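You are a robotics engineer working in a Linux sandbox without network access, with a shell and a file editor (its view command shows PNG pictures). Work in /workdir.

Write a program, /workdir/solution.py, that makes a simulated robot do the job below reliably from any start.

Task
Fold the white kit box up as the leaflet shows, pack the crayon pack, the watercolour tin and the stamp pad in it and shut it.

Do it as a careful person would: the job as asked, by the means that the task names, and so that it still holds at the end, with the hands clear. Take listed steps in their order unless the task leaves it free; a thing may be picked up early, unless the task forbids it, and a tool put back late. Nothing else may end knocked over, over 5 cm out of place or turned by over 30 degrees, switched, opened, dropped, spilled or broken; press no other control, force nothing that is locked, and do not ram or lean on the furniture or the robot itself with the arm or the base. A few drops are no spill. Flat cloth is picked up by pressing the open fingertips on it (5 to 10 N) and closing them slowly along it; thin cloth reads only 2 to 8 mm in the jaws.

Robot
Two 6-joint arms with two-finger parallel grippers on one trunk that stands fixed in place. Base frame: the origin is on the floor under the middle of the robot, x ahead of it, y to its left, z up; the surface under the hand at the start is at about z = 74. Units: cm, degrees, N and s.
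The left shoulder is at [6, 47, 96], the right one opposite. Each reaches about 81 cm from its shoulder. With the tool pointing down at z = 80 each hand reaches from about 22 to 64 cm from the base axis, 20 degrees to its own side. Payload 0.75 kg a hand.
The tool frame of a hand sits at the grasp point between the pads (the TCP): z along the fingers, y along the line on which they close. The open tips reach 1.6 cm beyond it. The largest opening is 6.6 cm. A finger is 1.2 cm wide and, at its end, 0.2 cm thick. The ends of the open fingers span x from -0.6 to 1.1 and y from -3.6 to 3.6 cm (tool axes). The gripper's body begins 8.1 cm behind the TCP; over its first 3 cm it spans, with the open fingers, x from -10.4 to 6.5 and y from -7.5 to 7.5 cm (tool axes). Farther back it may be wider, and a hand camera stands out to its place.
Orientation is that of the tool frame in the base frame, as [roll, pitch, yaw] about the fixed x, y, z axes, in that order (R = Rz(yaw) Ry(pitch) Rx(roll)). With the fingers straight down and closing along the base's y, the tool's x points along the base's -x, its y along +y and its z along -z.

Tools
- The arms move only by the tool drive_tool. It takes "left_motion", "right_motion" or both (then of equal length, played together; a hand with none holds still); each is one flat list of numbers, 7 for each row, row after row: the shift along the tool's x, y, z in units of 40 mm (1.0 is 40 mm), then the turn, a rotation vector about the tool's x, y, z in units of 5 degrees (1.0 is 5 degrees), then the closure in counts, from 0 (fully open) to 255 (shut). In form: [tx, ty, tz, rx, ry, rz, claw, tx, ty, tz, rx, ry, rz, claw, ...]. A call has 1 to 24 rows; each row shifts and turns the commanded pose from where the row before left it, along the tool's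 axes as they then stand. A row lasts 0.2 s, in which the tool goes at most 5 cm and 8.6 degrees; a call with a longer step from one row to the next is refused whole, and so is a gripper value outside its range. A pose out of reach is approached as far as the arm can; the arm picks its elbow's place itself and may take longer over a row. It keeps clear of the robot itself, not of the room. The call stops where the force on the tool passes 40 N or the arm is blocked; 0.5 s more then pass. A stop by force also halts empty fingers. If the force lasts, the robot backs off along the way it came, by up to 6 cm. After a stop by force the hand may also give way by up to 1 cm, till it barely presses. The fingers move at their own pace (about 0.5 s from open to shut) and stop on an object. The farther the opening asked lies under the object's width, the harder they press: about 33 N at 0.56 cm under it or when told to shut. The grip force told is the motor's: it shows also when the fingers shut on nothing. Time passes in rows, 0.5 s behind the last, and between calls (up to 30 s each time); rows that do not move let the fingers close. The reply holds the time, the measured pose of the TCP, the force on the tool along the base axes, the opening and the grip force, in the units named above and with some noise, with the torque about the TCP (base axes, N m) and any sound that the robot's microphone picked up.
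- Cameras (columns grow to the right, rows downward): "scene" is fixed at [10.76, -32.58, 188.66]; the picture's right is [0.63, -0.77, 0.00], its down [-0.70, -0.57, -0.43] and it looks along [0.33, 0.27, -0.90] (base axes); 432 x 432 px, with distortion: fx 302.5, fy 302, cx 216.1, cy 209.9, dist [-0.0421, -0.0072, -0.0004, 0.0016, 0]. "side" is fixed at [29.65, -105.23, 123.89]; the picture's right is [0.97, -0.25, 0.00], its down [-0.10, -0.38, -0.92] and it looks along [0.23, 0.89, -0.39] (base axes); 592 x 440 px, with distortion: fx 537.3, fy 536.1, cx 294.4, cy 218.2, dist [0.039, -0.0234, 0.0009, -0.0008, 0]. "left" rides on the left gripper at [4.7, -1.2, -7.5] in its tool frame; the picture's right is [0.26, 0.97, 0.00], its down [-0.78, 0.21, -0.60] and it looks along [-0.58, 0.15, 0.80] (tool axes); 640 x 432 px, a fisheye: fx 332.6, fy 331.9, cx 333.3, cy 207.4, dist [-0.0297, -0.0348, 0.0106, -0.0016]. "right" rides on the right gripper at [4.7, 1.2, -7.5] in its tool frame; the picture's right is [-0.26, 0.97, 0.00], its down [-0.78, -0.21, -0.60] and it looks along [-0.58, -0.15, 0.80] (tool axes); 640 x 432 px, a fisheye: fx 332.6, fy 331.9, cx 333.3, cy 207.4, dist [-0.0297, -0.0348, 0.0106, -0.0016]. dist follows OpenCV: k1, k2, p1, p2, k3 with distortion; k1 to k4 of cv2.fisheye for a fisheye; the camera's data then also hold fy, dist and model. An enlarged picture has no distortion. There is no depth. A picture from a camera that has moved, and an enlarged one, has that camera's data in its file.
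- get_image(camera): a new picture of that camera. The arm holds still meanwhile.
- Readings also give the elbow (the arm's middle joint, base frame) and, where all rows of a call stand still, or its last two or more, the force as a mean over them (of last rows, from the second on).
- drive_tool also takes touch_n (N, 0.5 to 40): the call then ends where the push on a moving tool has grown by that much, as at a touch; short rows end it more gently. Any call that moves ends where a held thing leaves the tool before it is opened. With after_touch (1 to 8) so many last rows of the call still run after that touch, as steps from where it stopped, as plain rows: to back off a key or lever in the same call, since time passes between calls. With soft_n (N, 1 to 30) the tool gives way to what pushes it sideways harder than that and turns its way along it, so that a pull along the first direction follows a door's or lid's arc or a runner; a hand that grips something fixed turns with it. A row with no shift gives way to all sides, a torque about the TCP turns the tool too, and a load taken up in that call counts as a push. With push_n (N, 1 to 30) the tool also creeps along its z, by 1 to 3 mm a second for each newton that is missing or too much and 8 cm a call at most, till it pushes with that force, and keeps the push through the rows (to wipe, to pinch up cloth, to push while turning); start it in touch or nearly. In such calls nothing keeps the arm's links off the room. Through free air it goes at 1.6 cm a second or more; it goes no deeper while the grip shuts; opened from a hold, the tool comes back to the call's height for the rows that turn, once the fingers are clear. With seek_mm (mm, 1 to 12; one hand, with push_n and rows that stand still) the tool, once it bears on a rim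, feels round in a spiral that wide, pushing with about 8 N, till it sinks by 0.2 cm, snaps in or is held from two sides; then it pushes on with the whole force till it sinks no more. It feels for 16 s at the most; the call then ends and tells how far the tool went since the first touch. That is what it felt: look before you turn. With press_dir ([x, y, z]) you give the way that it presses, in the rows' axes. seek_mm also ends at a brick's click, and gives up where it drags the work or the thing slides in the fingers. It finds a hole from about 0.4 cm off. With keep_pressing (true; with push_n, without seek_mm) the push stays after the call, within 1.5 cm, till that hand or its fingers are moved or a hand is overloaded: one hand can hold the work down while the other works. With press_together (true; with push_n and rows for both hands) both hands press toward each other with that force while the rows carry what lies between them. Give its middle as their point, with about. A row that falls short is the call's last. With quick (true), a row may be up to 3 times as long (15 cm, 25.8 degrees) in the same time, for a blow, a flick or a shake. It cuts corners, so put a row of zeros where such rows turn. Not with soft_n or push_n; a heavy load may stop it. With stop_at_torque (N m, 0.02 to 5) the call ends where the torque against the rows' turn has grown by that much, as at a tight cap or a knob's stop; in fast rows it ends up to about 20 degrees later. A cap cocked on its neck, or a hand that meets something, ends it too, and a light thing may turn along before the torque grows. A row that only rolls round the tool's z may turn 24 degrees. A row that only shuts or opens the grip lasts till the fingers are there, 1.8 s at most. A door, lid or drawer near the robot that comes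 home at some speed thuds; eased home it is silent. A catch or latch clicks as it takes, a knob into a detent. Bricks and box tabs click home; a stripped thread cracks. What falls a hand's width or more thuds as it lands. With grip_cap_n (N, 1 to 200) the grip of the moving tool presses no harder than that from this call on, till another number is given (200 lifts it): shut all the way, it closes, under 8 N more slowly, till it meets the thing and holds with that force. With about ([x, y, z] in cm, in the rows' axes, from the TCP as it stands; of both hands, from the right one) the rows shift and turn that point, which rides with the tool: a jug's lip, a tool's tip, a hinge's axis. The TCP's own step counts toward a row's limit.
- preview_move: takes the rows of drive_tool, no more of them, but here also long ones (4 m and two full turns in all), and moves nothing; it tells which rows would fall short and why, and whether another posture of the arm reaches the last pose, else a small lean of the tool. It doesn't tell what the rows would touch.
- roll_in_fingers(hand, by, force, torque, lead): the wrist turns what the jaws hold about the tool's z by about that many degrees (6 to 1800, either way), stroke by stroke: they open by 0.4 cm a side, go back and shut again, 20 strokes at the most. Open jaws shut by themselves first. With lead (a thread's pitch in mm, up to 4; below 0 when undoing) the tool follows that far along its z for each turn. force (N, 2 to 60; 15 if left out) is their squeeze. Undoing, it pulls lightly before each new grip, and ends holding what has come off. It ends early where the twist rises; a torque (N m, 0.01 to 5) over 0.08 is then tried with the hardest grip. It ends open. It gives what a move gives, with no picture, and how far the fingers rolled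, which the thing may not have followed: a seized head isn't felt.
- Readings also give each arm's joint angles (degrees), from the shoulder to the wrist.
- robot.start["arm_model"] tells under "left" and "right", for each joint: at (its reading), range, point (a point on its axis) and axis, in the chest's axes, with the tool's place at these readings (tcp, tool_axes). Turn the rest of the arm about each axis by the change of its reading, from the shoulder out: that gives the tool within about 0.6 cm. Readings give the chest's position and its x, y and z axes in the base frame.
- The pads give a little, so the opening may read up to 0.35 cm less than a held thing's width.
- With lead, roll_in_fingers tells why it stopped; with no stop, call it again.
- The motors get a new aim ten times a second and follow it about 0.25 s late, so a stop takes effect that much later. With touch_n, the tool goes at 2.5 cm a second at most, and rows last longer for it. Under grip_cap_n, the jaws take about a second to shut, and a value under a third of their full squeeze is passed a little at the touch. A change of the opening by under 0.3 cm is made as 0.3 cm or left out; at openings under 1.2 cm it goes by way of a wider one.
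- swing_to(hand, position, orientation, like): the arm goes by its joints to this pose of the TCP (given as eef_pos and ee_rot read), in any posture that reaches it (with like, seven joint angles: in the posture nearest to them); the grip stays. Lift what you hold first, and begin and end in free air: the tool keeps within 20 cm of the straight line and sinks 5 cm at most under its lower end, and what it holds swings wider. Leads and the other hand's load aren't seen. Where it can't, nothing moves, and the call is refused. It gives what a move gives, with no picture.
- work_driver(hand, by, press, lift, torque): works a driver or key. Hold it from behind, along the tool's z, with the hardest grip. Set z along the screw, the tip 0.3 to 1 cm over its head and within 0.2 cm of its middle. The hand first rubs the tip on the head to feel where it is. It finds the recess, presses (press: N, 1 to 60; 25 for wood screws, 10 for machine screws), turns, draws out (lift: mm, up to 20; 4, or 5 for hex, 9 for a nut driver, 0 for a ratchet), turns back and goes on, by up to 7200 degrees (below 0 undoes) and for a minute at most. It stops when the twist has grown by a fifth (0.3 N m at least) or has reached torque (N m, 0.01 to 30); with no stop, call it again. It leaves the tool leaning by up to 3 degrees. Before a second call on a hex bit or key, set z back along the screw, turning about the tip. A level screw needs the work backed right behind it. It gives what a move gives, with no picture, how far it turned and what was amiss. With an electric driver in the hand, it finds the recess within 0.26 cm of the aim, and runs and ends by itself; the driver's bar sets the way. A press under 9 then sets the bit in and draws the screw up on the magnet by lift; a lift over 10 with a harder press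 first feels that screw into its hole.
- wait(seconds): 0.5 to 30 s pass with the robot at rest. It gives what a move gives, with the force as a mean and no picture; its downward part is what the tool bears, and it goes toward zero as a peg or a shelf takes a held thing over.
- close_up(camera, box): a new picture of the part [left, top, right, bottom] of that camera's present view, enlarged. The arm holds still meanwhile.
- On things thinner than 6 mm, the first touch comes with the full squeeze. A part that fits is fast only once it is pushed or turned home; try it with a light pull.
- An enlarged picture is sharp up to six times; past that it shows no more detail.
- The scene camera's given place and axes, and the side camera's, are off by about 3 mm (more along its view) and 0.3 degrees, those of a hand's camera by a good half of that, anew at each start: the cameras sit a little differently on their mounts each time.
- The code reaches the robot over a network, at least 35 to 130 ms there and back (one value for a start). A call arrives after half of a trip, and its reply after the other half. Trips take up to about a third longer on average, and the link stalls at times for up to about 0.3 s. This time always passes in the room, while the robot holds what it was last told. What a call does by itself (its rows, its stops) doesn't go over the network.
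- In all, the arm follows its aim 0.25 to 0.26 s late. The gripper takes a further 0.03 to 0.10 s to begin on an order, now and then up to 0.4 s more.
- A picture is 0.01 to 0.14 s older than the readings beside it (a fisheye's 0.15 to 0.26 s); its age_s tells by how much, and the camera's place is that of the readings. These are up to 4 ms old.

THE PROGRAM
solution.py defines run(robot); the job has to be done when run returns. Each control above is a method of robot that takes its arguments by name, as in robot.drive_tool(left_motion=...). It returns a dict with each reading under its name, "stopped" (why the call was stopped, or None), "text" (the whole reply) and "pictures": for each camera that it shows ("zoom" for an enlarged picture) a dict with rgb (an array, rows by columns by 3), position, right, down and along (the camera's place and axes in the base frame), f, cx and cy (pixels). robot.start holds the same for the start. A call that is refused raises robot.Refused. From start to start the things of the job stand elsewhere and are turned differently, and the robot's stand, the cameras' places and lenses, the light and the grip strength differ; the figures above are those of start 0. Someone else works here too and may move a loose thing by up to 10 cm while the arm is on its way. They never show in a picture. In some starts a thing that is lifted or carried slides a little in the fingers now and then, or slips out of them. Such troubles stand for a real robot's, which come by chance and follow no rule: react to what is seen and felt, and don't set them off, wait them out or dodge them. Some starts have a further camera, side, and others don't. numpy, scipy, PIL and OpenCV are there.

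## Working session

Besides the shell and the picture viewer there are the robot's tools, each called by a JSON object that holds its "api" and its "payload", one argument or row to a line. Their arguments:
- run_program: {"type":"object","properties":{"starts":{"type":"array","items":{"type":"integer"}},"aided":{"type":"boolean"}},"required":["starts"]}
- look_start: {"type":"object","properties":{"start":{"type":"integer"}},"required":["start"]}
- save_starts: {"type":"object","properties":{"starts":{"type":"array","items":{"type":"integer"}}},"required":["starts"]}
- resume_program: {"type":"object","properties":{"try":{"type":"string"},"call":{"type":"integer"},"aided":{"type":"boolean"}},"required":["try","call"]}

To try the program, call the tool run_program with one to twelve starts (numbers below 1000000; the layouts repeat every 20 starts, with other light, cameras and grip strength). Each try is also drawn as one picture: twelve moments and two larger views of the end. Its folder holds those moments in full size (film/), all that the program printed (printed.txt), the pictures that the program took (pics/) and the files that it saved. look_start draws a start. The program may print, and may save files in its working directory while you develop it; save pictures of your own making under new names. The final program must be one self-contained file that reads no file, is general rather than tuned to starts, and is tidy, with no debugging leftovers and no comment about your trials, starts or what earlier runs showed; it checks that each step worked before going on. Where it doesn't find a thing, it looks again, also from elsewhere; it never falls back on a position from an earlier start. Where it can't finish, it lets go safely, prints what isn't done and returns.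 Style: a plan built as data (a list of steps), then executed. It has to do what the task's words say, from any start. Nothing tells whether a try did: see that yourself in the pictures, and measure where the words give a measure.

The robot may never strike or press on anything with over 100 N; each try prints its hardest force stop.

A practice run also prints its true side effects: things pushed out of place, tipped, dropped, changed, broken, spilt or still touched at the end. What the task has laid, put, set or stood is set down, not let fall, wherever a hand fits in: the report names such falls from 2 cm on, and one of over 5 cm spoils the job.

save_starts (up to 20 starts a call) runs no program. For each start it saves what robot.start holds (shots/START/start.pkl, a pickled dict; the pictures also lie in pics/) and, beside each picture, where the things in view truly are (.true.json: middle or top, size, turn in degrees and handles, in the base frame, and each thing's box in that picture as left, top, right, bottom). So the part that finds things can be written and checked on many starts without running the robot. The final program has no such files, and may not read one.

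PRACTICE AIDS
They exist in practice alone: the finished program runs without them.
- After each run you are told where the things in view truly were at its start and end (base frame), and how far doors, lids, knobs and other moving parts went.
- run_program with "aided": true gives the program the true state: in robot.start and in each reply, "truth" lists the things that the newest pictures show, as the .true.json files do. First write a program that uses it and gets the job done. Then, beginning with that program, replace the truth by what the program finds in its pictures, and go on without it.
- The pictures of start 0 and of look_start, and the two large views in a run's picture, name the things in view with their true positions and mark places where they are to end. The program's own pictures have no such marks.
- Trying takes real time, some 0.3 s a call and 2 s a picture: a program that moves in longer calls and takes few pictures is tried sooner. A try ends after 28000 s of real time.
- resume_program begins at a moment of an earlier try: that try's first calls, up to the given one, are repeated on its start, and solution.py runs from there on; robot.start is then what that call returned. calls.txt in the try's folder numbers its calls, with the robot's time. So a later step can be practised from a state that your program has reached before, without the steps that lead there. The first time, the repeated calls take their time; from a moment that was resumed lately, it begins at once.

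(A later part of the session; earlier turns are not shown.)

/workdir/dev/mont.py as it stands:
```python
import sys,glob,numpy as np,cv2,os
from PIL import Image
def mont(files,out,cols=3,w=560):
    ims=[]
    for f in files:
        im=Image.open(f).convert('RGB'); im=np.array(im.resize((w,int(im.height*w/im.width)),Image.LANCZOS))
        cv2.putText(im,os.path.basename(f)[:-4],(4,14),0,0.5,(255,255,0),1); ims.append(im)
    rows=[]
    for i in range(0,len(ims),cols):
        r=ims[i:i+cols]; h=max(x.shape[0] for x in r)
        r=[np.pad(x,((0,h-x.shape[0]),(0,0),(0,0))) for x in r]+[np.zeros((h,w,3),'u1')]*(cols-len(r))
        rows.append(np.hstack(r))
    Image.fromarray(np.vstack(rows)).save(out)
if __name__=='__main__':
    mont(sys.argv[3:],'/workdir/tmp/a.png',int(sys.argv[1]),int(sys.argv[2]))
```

```bash
cd /workdir && cmp solution.py tmp/solution_104.py && echo same; wc -l solution.py; cat build.sh; cat dev/peek.py
```

```text
same
2051 solution.py
#!/bin/bash
# ./build.sh                 final program
# ./build.sh MODE [pics=1] [last=N] [resume=RUN:MARK] [extra=FILE]   with the development hook (MODE truth|vision)
cd /workdir; cat src/a_geometry.py src/b_box.py src/c_vision.py src/d_arms.py src/e_steps.py src/f_plan.py > solution.py
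[ -z "$1" ] && exit
mode=$1; shift; pics=0; last=99; resume=; extra=
for a in "$@"; do eval "$a"; done
sed -i 's/^        if wanting(best, 0\.6\() or\| if\)/        self.last = best, views\n&/' solution.py
cat dev/hook.py >> solution.py
echo "MODE, PICTURES, LAST, RESUME = '$mode', $pics, $last, None" >> solution.py
if [ -n "$resume" ]; then r=$(ls -d /workdir/runs/${resume%%:*}* | head -1); k=${resume##*:}; [[ $k =~ ^[0-9]+$ ]] || k="'$k'"
  echo "RESUME = ('$r', $k)" >> solution.py; python3 -c "import pickle;print('$(basename $r)', 'call', pickle.load(open('$r/marks.pkl','rb'))[$k]['n'])"; fi
[ -n "$extra" ] && cat $extra >> solution.py
true

# ---- truth after every wait (and jaws) in chosen functions
PEEK_IN = ('straddle_wall', 'press_home', 'rock_inner_wall')
PEEK_NAMES = ('front', 'top', 'inner', 'near', 'far', 'near front ear', 'far front ear')
def peek(arms, tag):
    spy = arms.robot; job = JOB[0]
    if type(spy.robot).__name__ == 'Fake': return
    keep = arms.readings; spy.fresh = []
    if 15 <= STATE['step'] <= 17:
        g = PLAN[STATE['step']].settings['goods']; before = np.array(spy.truth[g.name]['centre'])
        if tag == 'jaws': spy.get_image(camera='left'); spy.shots = []
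        return print(f'  ~{spy.n} {tag} moved', np.round(spy.truth[g.name]['centre'] - before, 1), 'e', np.round(arms.reached(LEFT).tip - arms.pose(LEFT).tip, 1), f'z {arms.reached(LEFT).tip[2]:.1f} w{arms.width(LEFT)}', np.round(arms.readings['left_force']), flush=True)
    [job.eyes.view(c, job.box.points(), None) for c in job.eyes.fixed]
    t = from_truth(spy.truth, spy.fresh, job.box) or job.box; spy.shots = []
    tilt = np.degrees(np.arcsin(t.axes[2, :2]))
    if STATE['step'] == 18:
        return print(f'  ~{spy.n} {tag}', ' '.join(f'{SHORT[k]}={t.angles[k]:.0f}' for k in ('back', 'lid', 'flap')), 'edge', np.round(t.local(t.point('flap', 0, -33.42))[1:], 1), 'L', np.round(t.local(arms.reached(LEFT).tip), 1), 'e', np.round(arms.reached(LEFT).tip - arms.pose(LEFT).tip, 1), np.round(arms.readings['left_force']), flush=True)
    if STATE['step'] > 7:
        return print(f'  ~{spy.n} {tag}', ' '.join(f'{SHORT[k]}={t.angles[k]:.0f}' for k in ('back', 'lid', 'flap', *WINGS)), f'th {t.heading:.0f}', 'R in lid', np.round(t.local(arms.reached(RIGHT).tip, 'lid'), 1), np.round(arms.readings['right_force']), flush=True)
    print(f'  ~{spy.n} {tag}', ' '.join(f'{t.angles[k]:.0f}' for k in PEEK_NAMES), f'd{np.round(t.axes.T @ (t.middle - job.box.middle), 1)[:2]}', f'up{np.round(tilt)}' if abs(tilt).max() > 2 else '',
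          *(f"{h[0].upper()} {' '.join(f'{x:.1f}' for x in t.local(arms.reached(h).tip))} w{arms.width(h):.1f} F{arms.readings[h + '_force'][2]:.0f}" for h in HANDS if hand_gap(h, arms.reached(h), t.points()) < 1.5), flush=True)
JOB = [None]
_init = Job.__init__
def init(job, robot): _init(job, robot); JOB[0] = job
Job.__init__ = init
def peeking(name):
    old = getattr(Arms, name)
    def new(arms, *a, **k):
        old(arms, *a, **k); caller = sys._getframe(1).f_code.co_name
        if (caller, name) in PEEKS and a[:1] != (3,): peek(arms, name)
    setattr(Arms, name, new)
PEEKS = {('tuck_flap', 'go')}
for name in ('go', 'wait', 'jaws'): peeking(name)
```

```bash
cd /workdir && cat src/f_plan.py; grep -n "^def \|^class " src/e_steps.py
```

```text
# ---------------------------------------------------------------- the plan

# A step begins with the box at its place (x, y, heading) and is over when `done` holds.
Step = namedtuple("Step", "name place action settings done")
TRIES = 4
PACKING_PLACE = (38.5, 2, 2)


def at_least(**limits):
    return lambda job: all(job.box.angles[name.replace("_", " ")] >= limit for name, limit in limits.items())


def is_shut(job):
    return at_least(back=80, flap=70)(job) and job.box.lid_angle > 87


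def packing(goods, spot):
    """The step that ends with one of the goods on its spot, lengthwise along v and under the walls' rim."""
    def done(job):
        lying, room = job.lying.get(goods), [goods.size[1] / 2 + 1.7, goods.size[0] / 2 + 2.0, 4.8 - spot[2]]
        return bool(lying) and (np.abs(job.box.local(lying.points()) - spot) < room).all()

    return Step(f"pack the {goods.name}", PACKING_PLACE, pack, dict(goods=goods, spot=spot), done)


PLAN = [
    Step("crease the inner wall as a handle", None, make_handle,
         dict(overhang_at=(36, -4, 25), bend_at=(39, -2, 10)), at_least(inner=35)),
    Step("raise the near side wall", (39, -2, 10), raise_side,
         dict(wall="near", heading=5, tilt=38, tilt_at=(41, -6, 10), fold_at=(39, -17, 0), leave_at=(40.5, -13, 10)),
         at_least(near=70)),
    Step("raise the far side wall", (40.5, -13, 10), raise_side,
         dict(wall="far", heading=163, tilt=68, tilt_at=(40.5, -13, 10), fold_at=(34.5, -20, 30),
              leave_at=(36, -4, 20)),
         at_least(far=70)),
    Step("fold in the first two ears", (36, -4, 20), fold_ears,
         dict(grips=[ear_grip(LEFT, "far front ear", 190, -1), ear_grip(RIGHT, "near back ear", 0, 1)],
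              fold_at=(35, 1, 26), leave_at=(35.5, 1.5, -16)),
         at_least(far_front_ear=58, near_back_ear=72)),
    Step("fold in the other two ears", (35.5, 1.5, -16), fold_ears,
         dict(grips=[ear_grip(LEFT, "near front ear", 5, -1), ear_grip(RIGHT, "far back ear", 175, 1)],
              fold_at=(36.5, -7.4, -21), leave_at=(39, -5, -24)),
         at_least(near_front_ear=58, far_back_ear=72)),
    Step("crease the back wall", (39, -5, -24), crease_back,
         dict(tip_at=(40.5, -2, -35), leave_at=(37.5, -3, -24)), at_least(back=7)),
    Step("raise the front wall", (37.5, -3, -24), raise_front, dict(fold_at=(38, -2, 12)), at_least(front=25)),
    Step("roll the inner wall over", (38, -2, 12), roll_over, {}, lambda job: job.box.latched),
    Step("raise the lid", (38, -1, 12), raise_lid,
         dict(hold_at=(40.5, 3.5, -10), leave_at=(39.5, -18.5, -27)), at_least(lid=12)),
    Step("fold the far wing", (39.5, -18.5, -27), fold_lid_edge,
         dict(grip=Grip(RIGHT, "far wing", (11.4, -21.5), 131, -1, 10), fold_at=(42, -15, -4), leave_at=(40, -15, -8)),
         at_least(far_wing=52)),
    Step("fold the flap", (40, -15, -8), fold_lid_edge,
         dict(grip=Grip(RIGHT, "flap", (-1, -31.2), 86, 1), fold_at=(40.5, -10, 10), leave_at=(40, -6.5, 27)),
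         at_least(flap=50)),
    Step("fold the near wing", (40, -6.5, 27), fold_lid_edge,
         dict(grip=Grip(RIGHT, "near wing", (-11.4, -22.2), 31, 1, 10), fold_at=(39, -5, 31), leave_at=PACKING_PLACE),
         at_least(near_wing=52)),
    Step("flatten the wings", PACKING_PLACE, flatten_wings, {}, at_least(near_wing=86, far_wing=86)),
    Step("square the near back ear", (40, 1, -3), square_ear, dict(ear="near back ear"), at_least(near_back_ear=84)),
    Step("square the far back ear", (38, -3, -18), square_ear, dict(ear="far back ear"), at_least(far_back_ear=84)),
    packing(CRAYONS, (-3.45, 0, 0.14)),
    packing(TIN, (3.45, 0, 0.14)),
    packing(PAD, (0, 0, 1.85)),
    Step("shut the lid", PACKING_PLACE, shut_lid, {}, is_shut),
]


def let_go(job):
    """Set the box down if it is held, open the jaws and draw the hands clear, as far as each can be done."""
    arms = job.arms

    def set_down():
        if job.grips:
            job.carry(job.box.until(job.box.placed(*job.box.place, 0.2), 4))

    def draw_back(hand):
        arms.arm[hand].force = 0.0
        pose = arms.reached(hand)
        if pose.p[2] < TABLE + 20:
            holding = hand in job.grips or pose.opening > arms.arm[hand].opening + 0.15
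            arms.go(hand, pose.opened(min(OPEN, pose.opening + 2.5 * holding)).shifted(Z * 0.3), grip_cap_n=200)
            arms.go(hand, arms.pose(hand).backed(6).shifted(Z * 2))

    for move, *hand in ((set_down,), (draw_back, RIGHT), (draw_back, LEFT), (job.park, [RIGHT]), (job.park, [LEFT])):
        try:
            move(*hand)
        except Setback as setback:
            print(f"letting go: {setback}")
    angles = job.box.angles
    sprung = {grip.panel: SET * angles[grip.panel] for grip in job.grips.values() if angles[grip.panel] > 95}
    job.box, job.grips = job.box.placed(*job.box.place).folded(sprung), {}


def carry_out(job, step):
    for attempt in range(TRIES):
        if step.done(job):
            return True
        try:
            if step.place:
                bring(job, step.place, 2.5 if attempt else 4.5)
            step.action(job, **step.settings)
            job.see(hands=HANDS)
        except Setback as setback:
            print(f"{step.name}: {setback}")
            let_go(job)
            job.search(lambda: job.see(hands=HANDS))
    return step.done(job)


def run(robot):
    job, remaining = Job(robot), list(PLAN)
    try:
        job.search(lambda: job.see(lost=True))
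        while remaining and carry_out(job, remaining[0]):
            remaining.pop(0)
    except Setback as setback:
        print(setback)
    if remaining:
        let_go(job)
        print("Not done:", "; ".join(step.name for step in remaining))
    else:
        print("The box is folded, packed and shut.")
13:def pinch(box, grip, opening=0.0):
19:def ear_grip(hand, ear, heading, face):
23:def held(box, grips):
27:def way_in(box, grip, opening=4.0, depth=6.0):
35:def grip_ease(grip, box, states):
39:def first_easy(options, ease, enough=0.6):
51:def variants(grip):
56:def distance_to(box, place):
61:class Job:
194:def drag(job, place):
230:def make_handle(job, overhang_at, bend_at):
258:def tilted(box, side, degrees, pivot=14.0):
263:def raise_side(job, wall, heading, tilt, tilt_at, fold_at, leave_at):
296:def fold_ears(job, grips, fold_at, leave_at):
316:def sliding(box, place):
320:def handles(box):
329:def bring(job, place, tolerance):
350:def crease_back(job, tip_at, leave_at):
372:def hold_base(job):
377:def raise_front(job, fold_at):
396:def rolled(box, front, slope):
401:def tip_height(job, hand):
405:def rock_inner_wall(job):
422:def push_inner_wall(job):
451:def straddle_wall(job):
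484:def press_home(job):
509:def roll_over(job):
528:def on_its_back(box):
533:def hold_back_wall(job, force):
540:def raise_lid(job, hold_at, leave_at):
556:def bending(box, panel, fold_at, leave_at, over=115):
564:def fold_lid_edge(job, grip, **fold):
573:def flatten_wings(job):
604:def square_ear(job, ear):
622:def riding(state, before, after):
628:def check_carried(job, goods):
633:def set_down(job, goods, pose):
644:def pack(job, goods, spot):
694:def fork(box, upper, lower, roll):
701:def raise_back(job):
721:def span_back(job):
735:def tucking(box, roll, bend=FLAP_BENDS[0]):
755:def tuck_flap(job, roll):
771:def shut_lid(job):
```

```bash
cd /workdir; sed -n 615,810p src/e_steps.py; for s in 60 61 64; do d=$(ls -d runs/105*_start$s* | head -1); echo $d; cat $d/printed.txt; wc -l $d/calls.txt; done
```

```text
# ---------------------------------------------------------------- the steps: packing and shutting

FLAP_BENDS = (115, 123, 130)  # how far the flap is bent in to pass the front wall, in the order of trying


def riding(state, before, after):
    """The state of a held thing after the tool has gone from one pose to another."""
    turn = after.R @ before.R.T
    return Box(after.p + turn @ (state.middle - before.p), turn @ state.axes, state.angles, state.shape)


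def check_carried(job, goods):
    if abs(job.arms.width(LEFT) - goods.size[1]) > 0.5:
        raise Setback(f"the hand does not hold the {goods.name}")


def set_down(job, goods, pose):
    """Lower one of the goods to a pose, let go of it there and rise."""
    arms = job.arms
    arms.settle({LEFT: pose.shifted(Z * (TABLE + 8.6 - pose.tip[2]))})
    arms.go(LEFT, pose.shifted(Z * 1.5), pace=1.5)
    arms.settle({LEFT: pose})
    check_carried(job, goods)
    arms.jaws([LEFT], goods.size[1] + 0.8, grip_cap_n=200)
    arms.lift([LEFT], 9)


def pack(job, goods, spot):
    """Take one of the goods across its width and set it down on a spot of the tray, or else put it back."""
    arms = job.arms

    def taking(lying, turn, dip):
        """The poses from which the camera sees it, above it and around it."""
        tip = np.maximum(lying.middle + Z * 0.45, [-np.inf, -np.inf, TABLE + 1.0])
        pose = tool_at(tip, aim(wrap(2 * lying.heading + 180) / 2 - 90 + turn, dip), OPEN)
        return [pose.shifted(Z * 7 - 6 * unit(pose.R[:, 2] * [1, 1, 0])), pose.shifted(Z * 3), pose]

    def placing(box, dip):
        pose = tool_at(box(*spot) + Z * 0.5, aim(box.heading - 90, dip))
        return [pose.shifted(Z * (8 - spot[2])), pose]

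    lying = job.search(lambda: job.find(goods))
    for _ in range(3):
        turn, dip = first_easy(itertools.product((0, 180), (74, 66, 82, 58)), lambda option: way_ease(
            LEFT, taking(lying, *option) + placing(job.box, option[1]), zones=[STAND]), 1.0)
        arms.travel(LEFT, taking(lying, turn, dip)[0], job.box)
        before, lying = lying, job.find(goods, lying)
        if np.linalg.norm(lying.middle - before.middle) < 1.0:
            break
    arms.settle({LEFT: taking(lying, turn, dip)[1]})
    before, lying = lying, job.find(goods, lying, CLOSE_SPREAD)
    if np.linalg.norm(lying.middle - before.middle) > 2.0:
        raise Setback(f"the {goods.name} has moved")
    _, above, around = taking(lying, turn, dip)
    arms.settle({LEFT: above})
    arms.go(LEFT, arms.pose(LEFT).shifted(around.p - above.p), pace=0.6)
    if (arms.reached(LEFT).tip - around.tip)[2] > 0.7:
        raise Setback(f"a finger has landed on the {goods.name}")
    arms.jaws([LEFT], 0.0, grip_cap_n=11)
    taken, job.lying[goods] = arms.reached(LEFT), None
    check_carried(job, goods)
    try:
        arms.go(LEFT, arms.pose(LEFT).shifted(Z * 7.5), placing(job.box, dip)[0])
        check_carried(job, goods)
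        box = job.see()
        carried = job.find(goods, riding(lying, taken, arms.reached(LEFT)), HELD_SPREAD)
        set_down(job, goods, placing(box, dip)[1].shifted((arms.reached(LEFT).tip - carried.middle) * [1, 1, 0]))
    except Setback:
        job.lying[goods] = None
        if arms.arm[LEFT].opening == 0 and arms.width(LEFT) > 1:
            arms.go(LEFT, arms.pose(LEFT).shifted(Z * (TABLE + 8.6 - arms.pose(LEFT).tip[2])))
            set_down(job, goods, around.opened(0.0).shifted(Z * 0.3))
        raise
    arms.go(LEFT, arms.pose(LEFT).shifted(box.direction(0, 6)))
    job.find(goods, block(goods).placed(*box(*spot)[:2], box.heading - 90, spot[2]))


def fork(box, upper, lower, roll):
    """The pose with a fingertip at each of two points of the box's middle plane, and the hand above their line."""
    pointing = np.cross(box.direction(1, 0), upper - lower)
    return tool_at((upper + lower) / 2, tool_axes(-np.sign(pointing[2]) * pointing, (upper - lower) * roll),
                   np.linalg.norm(upper - lower))


def raise_back(job):
    """Push the lid and the back wall up from beneath; they sink back to where the open jaws can span them."""
    def pushes(roll):
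        def way(box):
            spots = [(box(0, -34, 4.5), 33), (box(0, -25.5, 3.0), 33)]
            spots += [(box.folded(back=back, lid=lid).point("lid", 0, -13.47 - out, -0.3), dip)
                      for back, lid, out, dip in ((20, 24, 9.8, 5), (50, 28, 9.9, 8), (78, 33, 10.1, 22),
                                                  (91, 36, 10.2, 32), (91, 50, 10.4, 38))]
            return [tool_at(spot, aim(box.heading + 90, dip, roll)) for spot, dip in spots]
        return way

    push = job.easiest(RIGHT, [pushes(90), pushes(-90)], yielding=True)
    job.approach({RIGHT: push})
    way = push(job.box)
    job.arms.go(RIGHT, *way[1:], pace=1.2)
    job.arms.wait(3)
    job.arms.go(RIGHT, *way[-2:1:-1], way[2].backed(4), pace=1.5)
    job.see(job.box.folded(back=39, lid=22))


def span_back(job):
    """The open right jaws span the back wall and the lid, and tilt the one upright and the other over the tray."""
    def pushes(roll):
        def way(box):
            return [fork(box, box(0, v, z) + box.direction(*rot(X, -dip)[:, 2]) * OPEN, box(0, v, z), roll)
                    for v, z, dip in ((-24, 3.6, 24), (-12, 3.5, 23), (-8.5, 3.9, 24), (-8.5, 3.9, 42))]
        return way

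    push = job.easiest(RIGHT, [pushes(1), pushes(-1)], yielding=True)
    job.approach({RIGHT: push})
    job.arms.go(RIGHT, *push(job.box)[1:], pace=1.2)
    job.see(job.box.folded(back=90, lid=max(50, job.box.lid_angle)), [LEFT])


def tucking(box, roll, bend=FLAP_BENDS[0]):
    """The left jaws span lid and flap till the flap is in; then the lower tip goes down outside the front wall.

    On its way out that tip keeps well above the wall, or it would drag the box along.
    """
    def top(back, lid):
        return box.folded(back=back, lid=lid + 90 - back).point("lid", 0, -27.4, -CARD / 2)

    def side(back, lid, flap, v):
        return box.folded(back=back, lid=lid + 90 - back, flap=flap).point("flap", 0, v, -CARD / 2)

    way = [fork(box, top(90, lid), box(0, v, z), roll)
           for lid, v, z in ((79, 9.8, 6.8), (85, 9.8, 4.3), (91, 8.4, 2.8))]
    if box.lid_angle < 75:
        stages = ((min(box.angles["back"] + 2, 90), min(box.lid_angle, 62), 100, -31.2),
                  (90, 67, bend, -31.2), (90, 74, bend, -31.2), (90, 78, bend - 6, -30.35))
        way = [fork(box, top(*stage[:2]), side(*stage), roll) for stage in stages] + way
    return [way[0].backed(4).shifted(Z * 0.8), way[0].backed(2).shifted(Z * 0.5), *way]


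def tuck_flap(job, roll):
    """Lead the lid down; if the flap lands on the front wall, go back up and bend it in farther."""
    arms = job.arms
    arms.settle({LEFT: tucking(job.box, roll)[1]})
    for bend in FLAP_BENDS:
        way = tucking(job.box, roll, bend)[2:]
        for index, pose in enumerate(way):
            arms.go(LEFT, pose, pace=0.7)
            if (arms.reached(LEFT).tip - pose.tip)[2] > 1.0:
                arms.go(LEFT, *way[index::-1], pace=0.7)
                break
        else:
            return
    raise Setback("the lid jams")


def shut_lid(job):
    """The right hand brings the lid over the tray; the left hand holds the box for that, then tucks the flap in."""
    arms = job.arms

    def check_lid():
        if job.box.angles["back"] < 76 or job.box.lid_angle < 40:
            raise Setback("the lid has not come over the tray")

    roll = max((1, -1), key=lambda roll: way_ease(LEFT, tucking(job.box.folded(back=90, lid=50), roll)))
    job.hold_down(LEFT, RIDGE, fork(FLAT, Z - Y, 0 * Z, roll).R, 14)
    if job.box.angles["back"] < 30:
        raise_back(job)
    span_back(job)
    check_lid()
    arms.lift([LEFT], 1.0)
    arms.go(LEFT, *(arms.pose(LEFT).shifted(job.box.direction(0, 6, up)) for up in (1, 10)))
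    job.approach({LEFT: lambda box: tucking(box, roll)})
    check_lid()
    tuck_flap(job, roll)
    arms.go(RIGHT, arms.pose(RIGHT).shifted(job.box.direction(0, 0.5)))
    arms.bear({LEFT: 8})
    arms.wait(2)
    job.box = job.box.folded(SHUT)
    arms.go(RIGHT, arms.pose(RIGHT).backed(6))
    arms.bear({LEFT: 0})
    arms.go(LEFT, arms.pose(LEFT).backed(6))
    job.park()
    arms.wait(10)
runs/105_start60
shut the lid: the lid jams
shut the lid: the lid jams
The box is folded, packed and shut.
926 runs/105_start60/calls.txt
runs/105_start61
pack the stamp pad: the hand does not hold the stamp pad
The box is folded, packed and shut.
830 runs/105_start61/calls.txt
runs/105_start64
shut the lid: the lid jams
The box is folded, packed and shut.
820 runs/105_start64/calls.txt
```

```bash
cd /workdir && d=$(ls -d runs/105*_start60* | head -1); ls $d | head; tail -150 $d/calls.txt | cut -c1-150
```

```text
calls.txt
film
film.png
pics
printed.txt
solution.py
777 1023.0 s drive_tool
778 1027.2 s drive_tool
779 1027.2 s close_up
780 1027.3 s close_up
781 1027.4 s get_image
782 1028.6 s drive_tool
783 1030.6 s drive_tool
784 1033.6 s drive_tool
785 1033.7 s close_up
786 1033.8 s close_up
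787 1033.9 s get_image
788 1035.0 s drive_tool
789 1036.0 s drive_tool
790 1037.4 s drive_tool
791 1040.6 s drive_tool
792 1042.0 s drive_tool
793 1044.7 s drive_tool
794 1049.0 s drive_tool
795 1051.0 s drive_tool
796 1052.8 s drive_tool
797 1053.5 s drive_tool
798 1054.7 s drive_tool
799 1057.3 s wait
800 1058.5 s drive_tool
801 1059.3 s drive_tool
802 1060.5 s drive_tool
803 1064.1 s drive_tool
804 1064.9 s swing_to
805 1069.5 s drive_tool
806 1070.3 s swing_to
807 1080.9 s wait
808 1081.0 s close_up
809 1081.1 s close_up
810 1081.2 s get_image
811 1081.3 s get_image
812 1089.1 s drive_tool
813 1089.2 s close_up
814 1089.3 s close_up
815 1089.4 s get_image
816 1090.3 s drive_tool
817 1091.5 s drive_tool
818 1092.5 s drive_tool
819 1093.8 s drive_tool
820 1097.7 s drive_tool
821 1097.8 s close_up
822 1097.8 s close_up
823 1097.9 s get_image
824 1098.8 s drive_tool
825 1103.0 s drive_tool
826 1103.1 s close_up
827 1103.2 s close_up
828 1103.3 s get_image
829 1104.6 s drive_tool
830 1106.6 s drive_tool
831 1109.4 s drive_tool
832 1109.5 s close_up
833 1109.6 s close_up
834 1109.7 s get_image
835 1110.8 s drive_tool
836 1111.8 s drive_tool
837 1112.6 s drive_tool
838 1114.0 s drive_tool
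839 1114.8 s drive_tool
840 1115.6 s drive_tool
841 1116.4 s drive_tool
842 1117.2 s drive_tool
843 1118.0 s drive_tool
844 1118.7 s drive_tool
845 1119.9 s drive_tool
846 1120.7 s drive_tool
847 1121.9 s drive_tool
848 1126.6 s drive_tool
849 1127.4 s swing_to
850 1131.6 s drive_tool
851 1132.5 s swing_to
852 1133.3 s swing_to
853 1134.1 s swing_to
854 1134.2 s close_up
855 1134.3 s close_up
856 1134.4 s get_image
857 1134.5 s get_image
858 1142.5 s drive_tool
859 1146.3 s drive_tool
860 1146.4 s close_up
861 1146.5 s close_up
862 1146.6 s get_image
863 1147.6 s drive_tool
864 1148.8 s drive_tool
865 1149.7 s drive_tool
866 1151.0 s drive_tool
867 1151.9 s drive_tool
868 1152.0 s close_up
869 1152.1 s close_up
870 1153.6 s drive_tool
871 1154.7 s drive_tool
872 1155.9 s drive_tool
873 1161.3 s drive_tool
874 1164.7 s drive_tool
875 1165.5 s swing_to
876 1165.6 s close_up
877 1165.7 s close_up
878 1165.8 s get_image
879 1165.9 s get_image
880 1170.2 s drive_tool
881 1170.3 s close_up
882 1170.4 s close_up
883 1170.5 s get_image
884 1171.5 s drive_tool
885 1172.7 s drive_tool
886 1173.7 s drive_tool
887 1175.1 s drive_tool
888 1178.9 s drive_tool
889 1179.0 s close_up
890 1179.0 s close_up
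891 1179.1 s get_image
892 1180.0 s drive_tool
893 1184.3 s drive_tool
894 1184.4 s close_up
895 1184.5 s close_up
896 1184.6 s get_image
897 1185.8 s drive_tool
898 1187.8 s drive_tool
899 1190.8 s drive_tool
900 1191.0 s close_up
901 1191.0 s close_up
902 1191.1 s get_image
903 1192.2 s drive_tool
904 1193.2 s drive_tool
905 1194.5 s drive_tool
906 1198.1 s drive_tool
907 1199.6 s drive_tool
908 1202.3 s drive_tool
909 1206.6 s drive_tool
910 1208.6 s drive_tool
911 1210.9 s drive_tool
912 1211.7 s drive_tool
913 1212.9 s drive_tool
914 1215.5 s wait
915 1216.6 s drive_tool
916 1217.4 s drive_tool
917 1218.6 s drive_tool
918 1222.0 s drive_tool
919 1222.8 s swing_to
920 1227.5 s drive_tool
921 1228.3 s swing_to
922 1238.8 s wait
923 1238.9 s close_up
924 1239.0 s close_up
925 1239.1 s get_image
926 1239.2 s get_image
```

```bash
cd /workdir && sed -n 735,778p runs/105_start60/calls.txt | paste -sd'|' | sed 's/drive_tool/d/g; s/close_up/c/g; s/get_image/g/g; s/ s / /g'; echo; sed -n 690,820p runs/105_start64/calls.txt | paste -sd'|' | sed 's/drive_tool/d/g; s/close_up/c/g; s/get_image/g/g; s/ s / /g'; echo; ls runs/105_start60/pics | grep png | tail -75 | paste -sd' '; cat dev/raw.py; ls runs | tail -30 | paste -sd' '; cat runs/102*/solution.py | head -60
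```

```text
735 943.0 d|736 944.3 d|737 949.7 d|738 951.6 d|739 952.4 d|740 956.9 d|741 958.3 d|742 960.7 d|743 966.1 d|744 968.7 d|745 969.5 d|746 974.7 d|747 976.2 d|748 978.8 d|749 984.2 d|750 987.6 d|751 988.6 d|752 989.8 d|753 990.6 d|754 991.8 d|755 996.5 d|756 997.3 swing_to|757 1002.3 d|758 1003.1 swing_to|759 1004.0 swing_to|760 1004.8 swing_to|761 1004.9 c|762 1005.0 c|763 1005.1 g|764 1005.2 g|765 1013.2 d|766 1013.3 c|767 1013.4 c|768 1013.5 g|769 1014.4 d|770 1015.6 d|771 1016.6 d|772 1018.0 d|773 1021.6 d|774 1021.8 c|775 1021.9 c|776 1022.0 g|777 1023.0 d|778 1027.2 d

690 917.4 d|691 921.1 d|692 921.2 c|693 921.3 c|694 921.4 g|695 922.3 d|696 927.7 d|697 931.1 d|698 934.8 wait|699 939.4 d|700 939.5 c|701 939.6 c|702 941.3 d|703 941.4 c|704 941.5 c|705 941.7 g|706 942.6 d|707 946.9 d|708 947.0 c|709 947.1 c|710 947.2 g|711 948.8 d|712 950.8 d|713 955.0 d|714 955.2 c|715 955.3 c|716 955.4 g|717 956.4 d|718 957.4 d|719 958.9 d|720 963.4 d|721 964.8 d|722 967.5 d|723 968.9 d|724 974.3 d|725 976.1 d|726 977.0 d|727 982.3 d|728 983.7 d|729 989.1 d|730 990.2 d|731 991.0 d|732 996.5 d|733 997.9 d|734 1000.6 d|735 1006.0 d|736 1009.6 d|737 1010.6 d|738 1011.9 d|739 1012.7 d|740 1013.9 d|741 1018.5 d|742 1019.4 swing_to|743 1024.6 d|744 1025.5 swing_to|745 1026.3 swing_to|746 1027.2 swing_to|747 1027.3 c|748 1027.4 c|749 1027.6 g|750 1027.7 g|751 1038.9 d|752 1041.7 d|753 1041.8 c|754 1042.0 c|755 1042.1 g|756 1043.0 d|757 1044.2 d|758 1045.0 d|759 1046.4 d|760 1047.4 d|761 1047.5 c|762 1047.6 c|763 1050.5 d|764 1051.7 d|765 1052.9 d|766 1058.4 d|767 1061.8 d|768 1062.6 swing_to|769 1062.7 c|770 1062.9 c|771 1063.0 g|772 1063.1 g|773 1070.5 d|774 1070.6 c|775 1070.8 c|776 1070.9 g|777 1074.1 d|778 1075.3 d|779 1076.4 d|780 1077.8 d|781 1081.6 d|782 1081.7 c|783 1081.8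 c|784 1082.0 g|785 1084.5 d|786 1088.7 d|787 1088.8 c|788 1088.9 c|789 1089.1 g|790 1090.8 d|791 1092.8 d|792 1095.7 d|793 1095.8 c|794 1095.9 c|795 1096.0 g|796 1097.7 d|797 1098.7 d|798 1099.5 d|799 1100.9 d|800 1104.6 d|801 1106.0 d|802 1108.4 d|803 1112.7 d|804 1114.8 d|805 1116.7 d|806 1117.7 d|807 1118.9 d|808 1121.5 wait|809 1122.7 d|810 1123.5 d|811 1124.7 d|812 1128.2 d|813 1129.0 swing_to|814 1133.7 d|815 1134.5 swing_to|816 1145.1 wait|817 1145.2 c|818 1145.3 c|819 1145.5 g|820 1145.6 g

755_zoom.png 756_zoom.png 757_right.png 764_zoom.png 765_zoom.png 767_zoom.png 768_zoom.png 769_right.png 772_zoom.png 773_zoom.png 774_left.png 778_zoom.png 779_zoom.png 780_left.png 814_zoom.png 815_zoom.png 816_left.png 817_right.png 820_zoom.png 821_zoom.png 822_left.png 828_zoom.png 829_zoom.png 830_right.png 833_zoom.png 834_zoom.png 835_left.png 839_zoom.png 840_zoom.png 841_left.png 863_zoom.png 864_zoom.png 865_left.png 866_right.png 868_zoom.png 869_zoom.png 870_left.png 876_zoom.png 877_zoom.png 878_right.png 881_zoom.png 882_zoom.png 883_left.png 887_zoom.png 888_zoom.png 889_left.png 910_zoom.png 911_zoom.png 912_left.png 913_right.png 916_zoom.png 917_zoom.png 918_left.png 924_zoom.png 925_zoom.png 932_zoom.png 933_zoom.png 934_left.png 935_right.png 937_zoom.png 938_zoom.png 939_left.png 945_zoom.png 946_zoom.png 947_right.png 950_zoom.png 951_zoom.png 952_left.png 957_zoom.png 958_zoom.png 959_left.png 980_zoom.png 981_zoom.png 982_left.png 983_right.png
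"""raw pictures of log entries: python3 dev/raw.py RUN:N[:cams] ..."""
import sys,glob,pickle,os
fs=[]
for a in sys.argv[1:]:
    r,n,*c=a.split(':'); d=glob.glob(f'/workdir/runs/{r}*')[0]; L=pickle.load(open(d+'/log.pkl','rb'))
    e=min(L,key=lambda e:abs(e['n']-int(n)))
    fs+=[d+'/'+p['rgb'] for cam,p,_ in e['shots'] if not c or cam in c[0]]
os.system(f'python3 /workdir/dev/mont.py {4 if len(fs)>6 else 3 if len(fs)>4 else 2} {480 if len(fs)>6 else 600 if len(fs)>4 else 800} '+' '.join(fs))
100_start43 100_start44 100_start45 100_start46 100_start47 100_start48 100_start49 101_start48 102_start48 103_start48 104_start50 104_start51 104_start52 104_start53 104_start54 104_start55 104_start56 104_start57 104_start58 104_start59 105_start60 105_start61 105_start62 105_start63 105_start64 105_start65 105_start66 105_start67 105_start68 105_start69
import json
import cv2
import numpy as np


def run(robot):
    s = robot.start
    print({k: s[k] for k in s if k.endswith(('_pos', '_rot', '_force', '_width'))})
    T = {}
    for name, call in (('scene', lambda: robot.close_up(camera='scene', box=[160, 180, 280, 300])), ('side', lambda: robot.get_image(camera='side')),
                       ('left', lambda: robot.get_image(camera='left')), ('right', lambda: robot.get_image(camera='right'))):
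        r = call()
        cv2.imwrite(f'j_{name}.png', next(iter(r['pictures'].values()))['rgb'][..., ::-1])
        T.update({t['name']: t for t in r.get('truth') or []})
    print({n.replace('white kit box ', ''): t['now'] for n, t in T.items() if 'now' in t})
    json.dump(T, open('truth.json', 'w'))
```

```bash
cd /workdir && cp runs/102_start48/solution.py tmp/inspect.py && cp tmp/inspect.py solution.py; cat src/b_box.py | head -120
```

```text
# ---------------------------------------------------------------- the box
# The flat blank has axes u and v: the base lies at the origin, the front wall toward +v, the lid
# toward -v, the "near" side toward -u. Every other panel hangs on its parent by a crease.

CARD = 0.27
Panel = namedtuple("Panel", "parent pivot axis outline")


def mirrored(half):
    return half + [(-u, v) for u, v in half[::-1]]


def blank_panels():
    panels = {
        "base": Panel(None, (0, 0), (1, 0), mirrored([(9.4, -8.15), (9.4, 8.15)])),
        "front": Panel("base", (0, 8.15), (1, 0), mirrored([(9.4, 8.15), (9.4, 13.46)])),
        "top": Panel("front", (0, 13.46), (1, 0), mirrored([(9.1, 13.46), (9.1, 14.12)])),
        "inner": Panel("top", (0, 14.12), (1, 0), mirrored([(9.1, 14.12), (8.87, 19.3)])),
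        "back": Panel("base", (0, -8.15), (-1, 0), mirrored([(9.3, -8.15), (9.3, -13.47)])),
        "lid": Panel("back", (0, -13.47), (-1, 0), mirrored([(8.95, -13.47), (8.95, -28.75)])),
        "flap": Panel("lid", (0, -28.75), (-1, 0), mirrored([(8.56, -28.75), (7.3, -33.42)]))}
    side = [(9.4, -7.85), (14.72, -7.85), (14.72, 7.85), (9.4, 7.85)]
    ear = [(9.65, 7.82), (14.54, 7.82), (14.54, 11.8), (13.5, 13.86), (9.65, 13.86)]
    wing = [(8.95, -14.0), (10.7, -14.9), (12.1, -16.5), (13.5, -19.1), (13.5, -26.35), (8.95, -28.1)]
    for name, s in (("near", -1), ("far", 1)):
        panels[name] = Panel("base", (9.4 * s, 0), (0, -s), [(u * s, v) for u, v in side])
        for end, t in (("front", 1), ("back", -1)):
            panels[f"{name} {end} ear"] = Panel(name, (0, 7.82 * t), (t, 0), [(u * s, v * t) for u, v in ear])
        panels[f"{name} wing"] = Panel("lid", (8.95 * s, 0), (0, -s), [(u * s, v) for u, v in wing])
    return panels


class Shape:
    """Flat convex panels joined by creases. Their borders are cut into stretches for the eyes to find."""

    def __init__(self, panels, thickness):
        self.panels, self.thickness, self.names = panels, thickness, list(panels)
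        self.rims = np.zeros((len(panels), 6, 3))  # the half planes that bound each panel
        self.points, stretches = {}, []
        for index, (name, panel) in enumerate(panels.items()):
            ring, rim_points = np.array([(u, v, 0.0) for u, v in panel.outline]), []
            for side, (a, b) in enumerate(zip(ring, np.roll(ring, -1, 0))):
                outward = unit(np.cross(b - a, Z))
                outward *= np.sign(outward @ (a - ring.mean(0)))
                self.rims[index, side] = *outward[:2], -outward @ a
                count = round(np.linalg.norm(b - a) / 3.2 + 0.15)
                stretches += [(index, outward, a + np.outer((i + np.linspace(0.12, 0.88, 5)) / count, b - a))
                              for i in range(count)]
                rim_points.append(along(a, b, 1.0)[:-1])
            grid = corners(*(along(low, high, 1.8) for low, high in zip(ring.min(0)[:2], ring.max(0))), [0])
            self.points[name] = np.vstack([*rim_points, grid[self.contain(grid)[index]]])
        self.owner, self.outward, self.stretches = map(np.array, zip(*stretches))
        self.joined = self.contain(self.stretches[:, 2] + 0.05 * self.outward) | (thickness == 0)
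        self.carried = np.array([[self.hangs_on(name, crease) for crease in self.names[1:]] for name in self.names])

    def contain(self, points):
        """For each panel, which points of the flat layout lie on it."""
        return (points[..., :2] @ self.rims[:, :, :2].transpose(0, 2, 1) + self.rims[:, None, :, 2] <= 0).all(-1)

    def hangs_on(self, name, crease):
        return name is not None and (name == crease or self.hangs_on(self.panels[name].parent, crease))


BLANK = Shape(blank_panels(), CARD)
CREASES = BLANK.names[1:]
WINGS, FRONT_EARS = ["near wing", "far wing"], ["near front ear", "far front ear"]
LATCHED = {"front": 90, "top": 80, "inner": 100, "near": 89, "far": 89, **dict.fromkeys(FRONT_EARS, 90)}
LEANING, AJAR, SHUT = ({"back": 87, "lid": lid, "flap": flap} for lid, flap in ((55, 60), (83, 93), (95, 86)))


def side_of(panel):
    return -1 if panel.startswith("near") else 1


class Box:
    """A state of the box, or of one of the goods: middle and axes of its base, and the angle of every crease."""

    def __init__(self, middle, axes, angles=None, shape=BLANK):
        self.middle, self.axes, self.shape = np.array(middle, float), axes, shape
        self.angles = {**dict.fromkeys(shape.names[1:], 0.0), **(angles or {})}
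        self.frames = {"base": (axes, self.middle)}

    def __call__(self, u, v, z=0.0):
        return self.point("base", u, v, z)

    @property
    def heading(self):
        return np.degrees(np.arctan2(self.axes[1, 0], self.axes[0, 0]))

    @property
    def place(self):
        return self.middle[0], self.middle[1], self.heading

    @property
    def tilt(self):
        return np.degrees(np.arccos(min(self.axes[2, 2], 1.0)))

    @property
    def latched(self):
        return self.angles["top"] > 75

    @property
    def lid_angle(self):
        """How far the lid has come over: 90 is level on the box."""
        return self.angles["back"] + self.angles["lid"] - 90

    def frame(self, name):
        """Axes and origin that take flat coordinates on a panel into the room."""
        if name not in self.frames:
            panel = self.shape.panels[name]
            axes, origin = self.frame(panel.parent)
            turn, pivot = rot([*panel.axis, 0], self.angles[name]), np.array([*panel.pivot, 0.0])
            self.frames[name] = axes @ turn, origin + axes @ (pivot - turn @ pivot)
        return self.frames[name]

    def point(self, name, u, v, z=0.0):
        axes, origin = self.frame(name)
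        return origin + axes @ [u, v, z]
```

{"api": "resume_program", "payload": {
  "try": "105_start64",
  "call": 722,
  "aided": true
}}

```text
start 64: the program ran to its end; ended at 968 s after 4 calls; force stops 0; side effects: kit box back is still touched; kit box lid is still touched; kit box flap is still touched; picture: runs/106_start64/film.png
truly, at the start (base frame, cm): white kit box middle [39.1, -1.5, 74.1], turned -159.0 degrees; crayon pack middle [36.7, 34.2, 75.4], turned -100.0 degrees; white kit box inside top [39.1, -1.6, 74.3], turned -159.0 degrees; watercolour tin middle [45.7, 32.1, 75.4], turned -105.0 degrees; stamp pad middle [54.6, 29.9, 75.5], turned -99.0 degrees; white kit box right side middle [27.8, -5.8, 74.1], turned to 0.0 degrees (shut 90.0, open 0.0); white kit box right front ear middle [24.0, 4.3, 74.1], turned to -0.0 degrees (shut 90.0, open 0.0); white kit box front wall middle [35.2, 8.6, 74.1], turned to -0.0 degrees (shut 90.0, open 0.0); goods board middle [45.7, 32.1, 74.3], turned -103.0 degrees; white kit box wall top middle [34.2, 11.4, 74.1], turned to -0.0 degrees (shut 90.0, open 0.0); white kit box inner wall middle [33.1, 14.2, 74.1], turned to -0.0 degrees (shut 90.0, open 0.0); white kit box right back ear middle [31.6, -15.8, 74.1], turned to 0.0 degrees (shut 90.0, open 0.0); white kit box back wall middle [42.9, -11.6, 74.1], turned to -0.0 degrees (shut 90.0, open 0.0); white kit box left side middle [50.3, 2.8, 74.1], turned to 0.0 degrees (shut 90.0, open 0.0); white kit box left front ear middle [46.5, 12.9, 74.1], turned to -0.0 degrees (shut 90.0, open 0.0); white kit box left back ear middle [54.2, -7.2, 74.1], turned to 0.0 degrees (shut 90.0, open 0.0)
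truly, at the end (base frame, cm): white kit box middle [39.5, 2.7, 74.1], turned -180.0 degrees; crayon pack middle [36.2, 3.0, 75.1], turned -90.0 degrees; watercolour tin middle [43.3, 3.2, 75.1], turned -90.0 degrees; white kit box lid flap middle [39.5, 9.0, 80.6], turned to 109.7 degrees (shut 90.0, open 0.0); white kit box wall top middle [39.5, 10.6, 79.5], turned to 79.7 degrees (shut 90.0, open 0.0); white kit box inner wall middle [39.5, 10.2, 77.0], turned to 99.4 degrees (shut 90.0, open 0.0); white kit box back wall middle [39.6, -5.5, 76.8], turned to 87.4 degrees (shut 90.0, open 0.0); white kit box front wall middle [39.5, 10.9, 76.8], turned to 89.6 degrees (shut 90.0, open 0.0); white kit box lid middle [39.5, 1.8, 81.1], turned to 79.9 degrees (shut 90.0, open 0.0); white kit box right front ear middle [33.0, 10.6, 76.9], turned to 89.6 degrees (shut 90.0, open 0.0); white kit box right back ear middle [33.0, -4.9, 76.9], turned to 93.7 degrees (shut 90.0, open 0.0); white kit box left lid wing middle [48.1, 2.6, 79.2], turned to 100.7 degrees (shut 90.0, open 0.0); white kit box right lid wing middle [31.0, 2.6, 79.3], turned to 101.8 degrees (shut 90.0, open 0.0); white kit box left side middle [49.0, 2.8, 76.8], turned to 89.7 degrees (shut 90.0, open 0.0); white kit box right side middle [30.1, 2.7, 76.8], turned to 88.7 degrees (shut 90.0, open 0.0); goods board middle [45.6, 32.1, 74.3], turned -103.0 degrees
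truly, parts that move: white kit box right side turns from 90 (shut) to 0 (open) degrees: 0 at the start, 0 to 136.5 on the way, 88.7 at the end; white kit box right front ear turns from 90 (shut) to 0 (open) degrees: -0 at the start, -2.8 to 146.8 on the way, 89.6 at the end; white kit box front wall turns from 90 (shut) to 0 (open) degrees: -0 at the start, -0.6 to 90.6 on the way, 89.6 at the end; white kit box wall top turns from 90 (shut) to 0 (open) degrees: -0 at the start, -2.4 to 81 on the way, 79.7 at the end; white kit box inner wall turns from 90 (shut) to 0 (open) degrees: -0 at the start, -0 to 127.2 on the way, 99.4 at the end; white kit box right back ear turns from 90 (shut) to 0 (open) degrees: 0 at the start, -2.9 to 158.3 on the way, 93.7 at the end; white kit box back wall turns from 90 (shut) to 0 (open) degrees: -0 at the start, -1.2 to 89.6 on the way, 87.4 at the end; white kit box left side turns from 90 (shut) to 0 (open) degrees: 0 at the start, -1.6 to 135.3 on the way, 89.7 at the end
{'left_eef_pos': [39.91, 9.68, 83.2], 'left_ee_rot': [-131.2, 2.8, 177.8], 'left_force': [-0.4, -0.1, 1.2], 'left_width': 1.79, 'left_finger_force': 3.8, 'right_eef_pos': [41.56, -5.26, 83.49], 'right_ee_rot': [129.6, -0.9, 175.9], 'right_force': [-0.5, -1.9, -0.5], 'right_width': 6.58, 'right_finger_force': 0.6}
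{'lid flap': 109.8, 'wall top': 79.7, 'inner wall': 99.4, 'back wall': 87.4, 'front wall': 89.6, 'lid': 79.9, 'left back ear': 93.6, 'left front ear': 89.6, 'right front ear': 89.6, 'right back ear': 93.7, 'left lid wing': 100.7}
```

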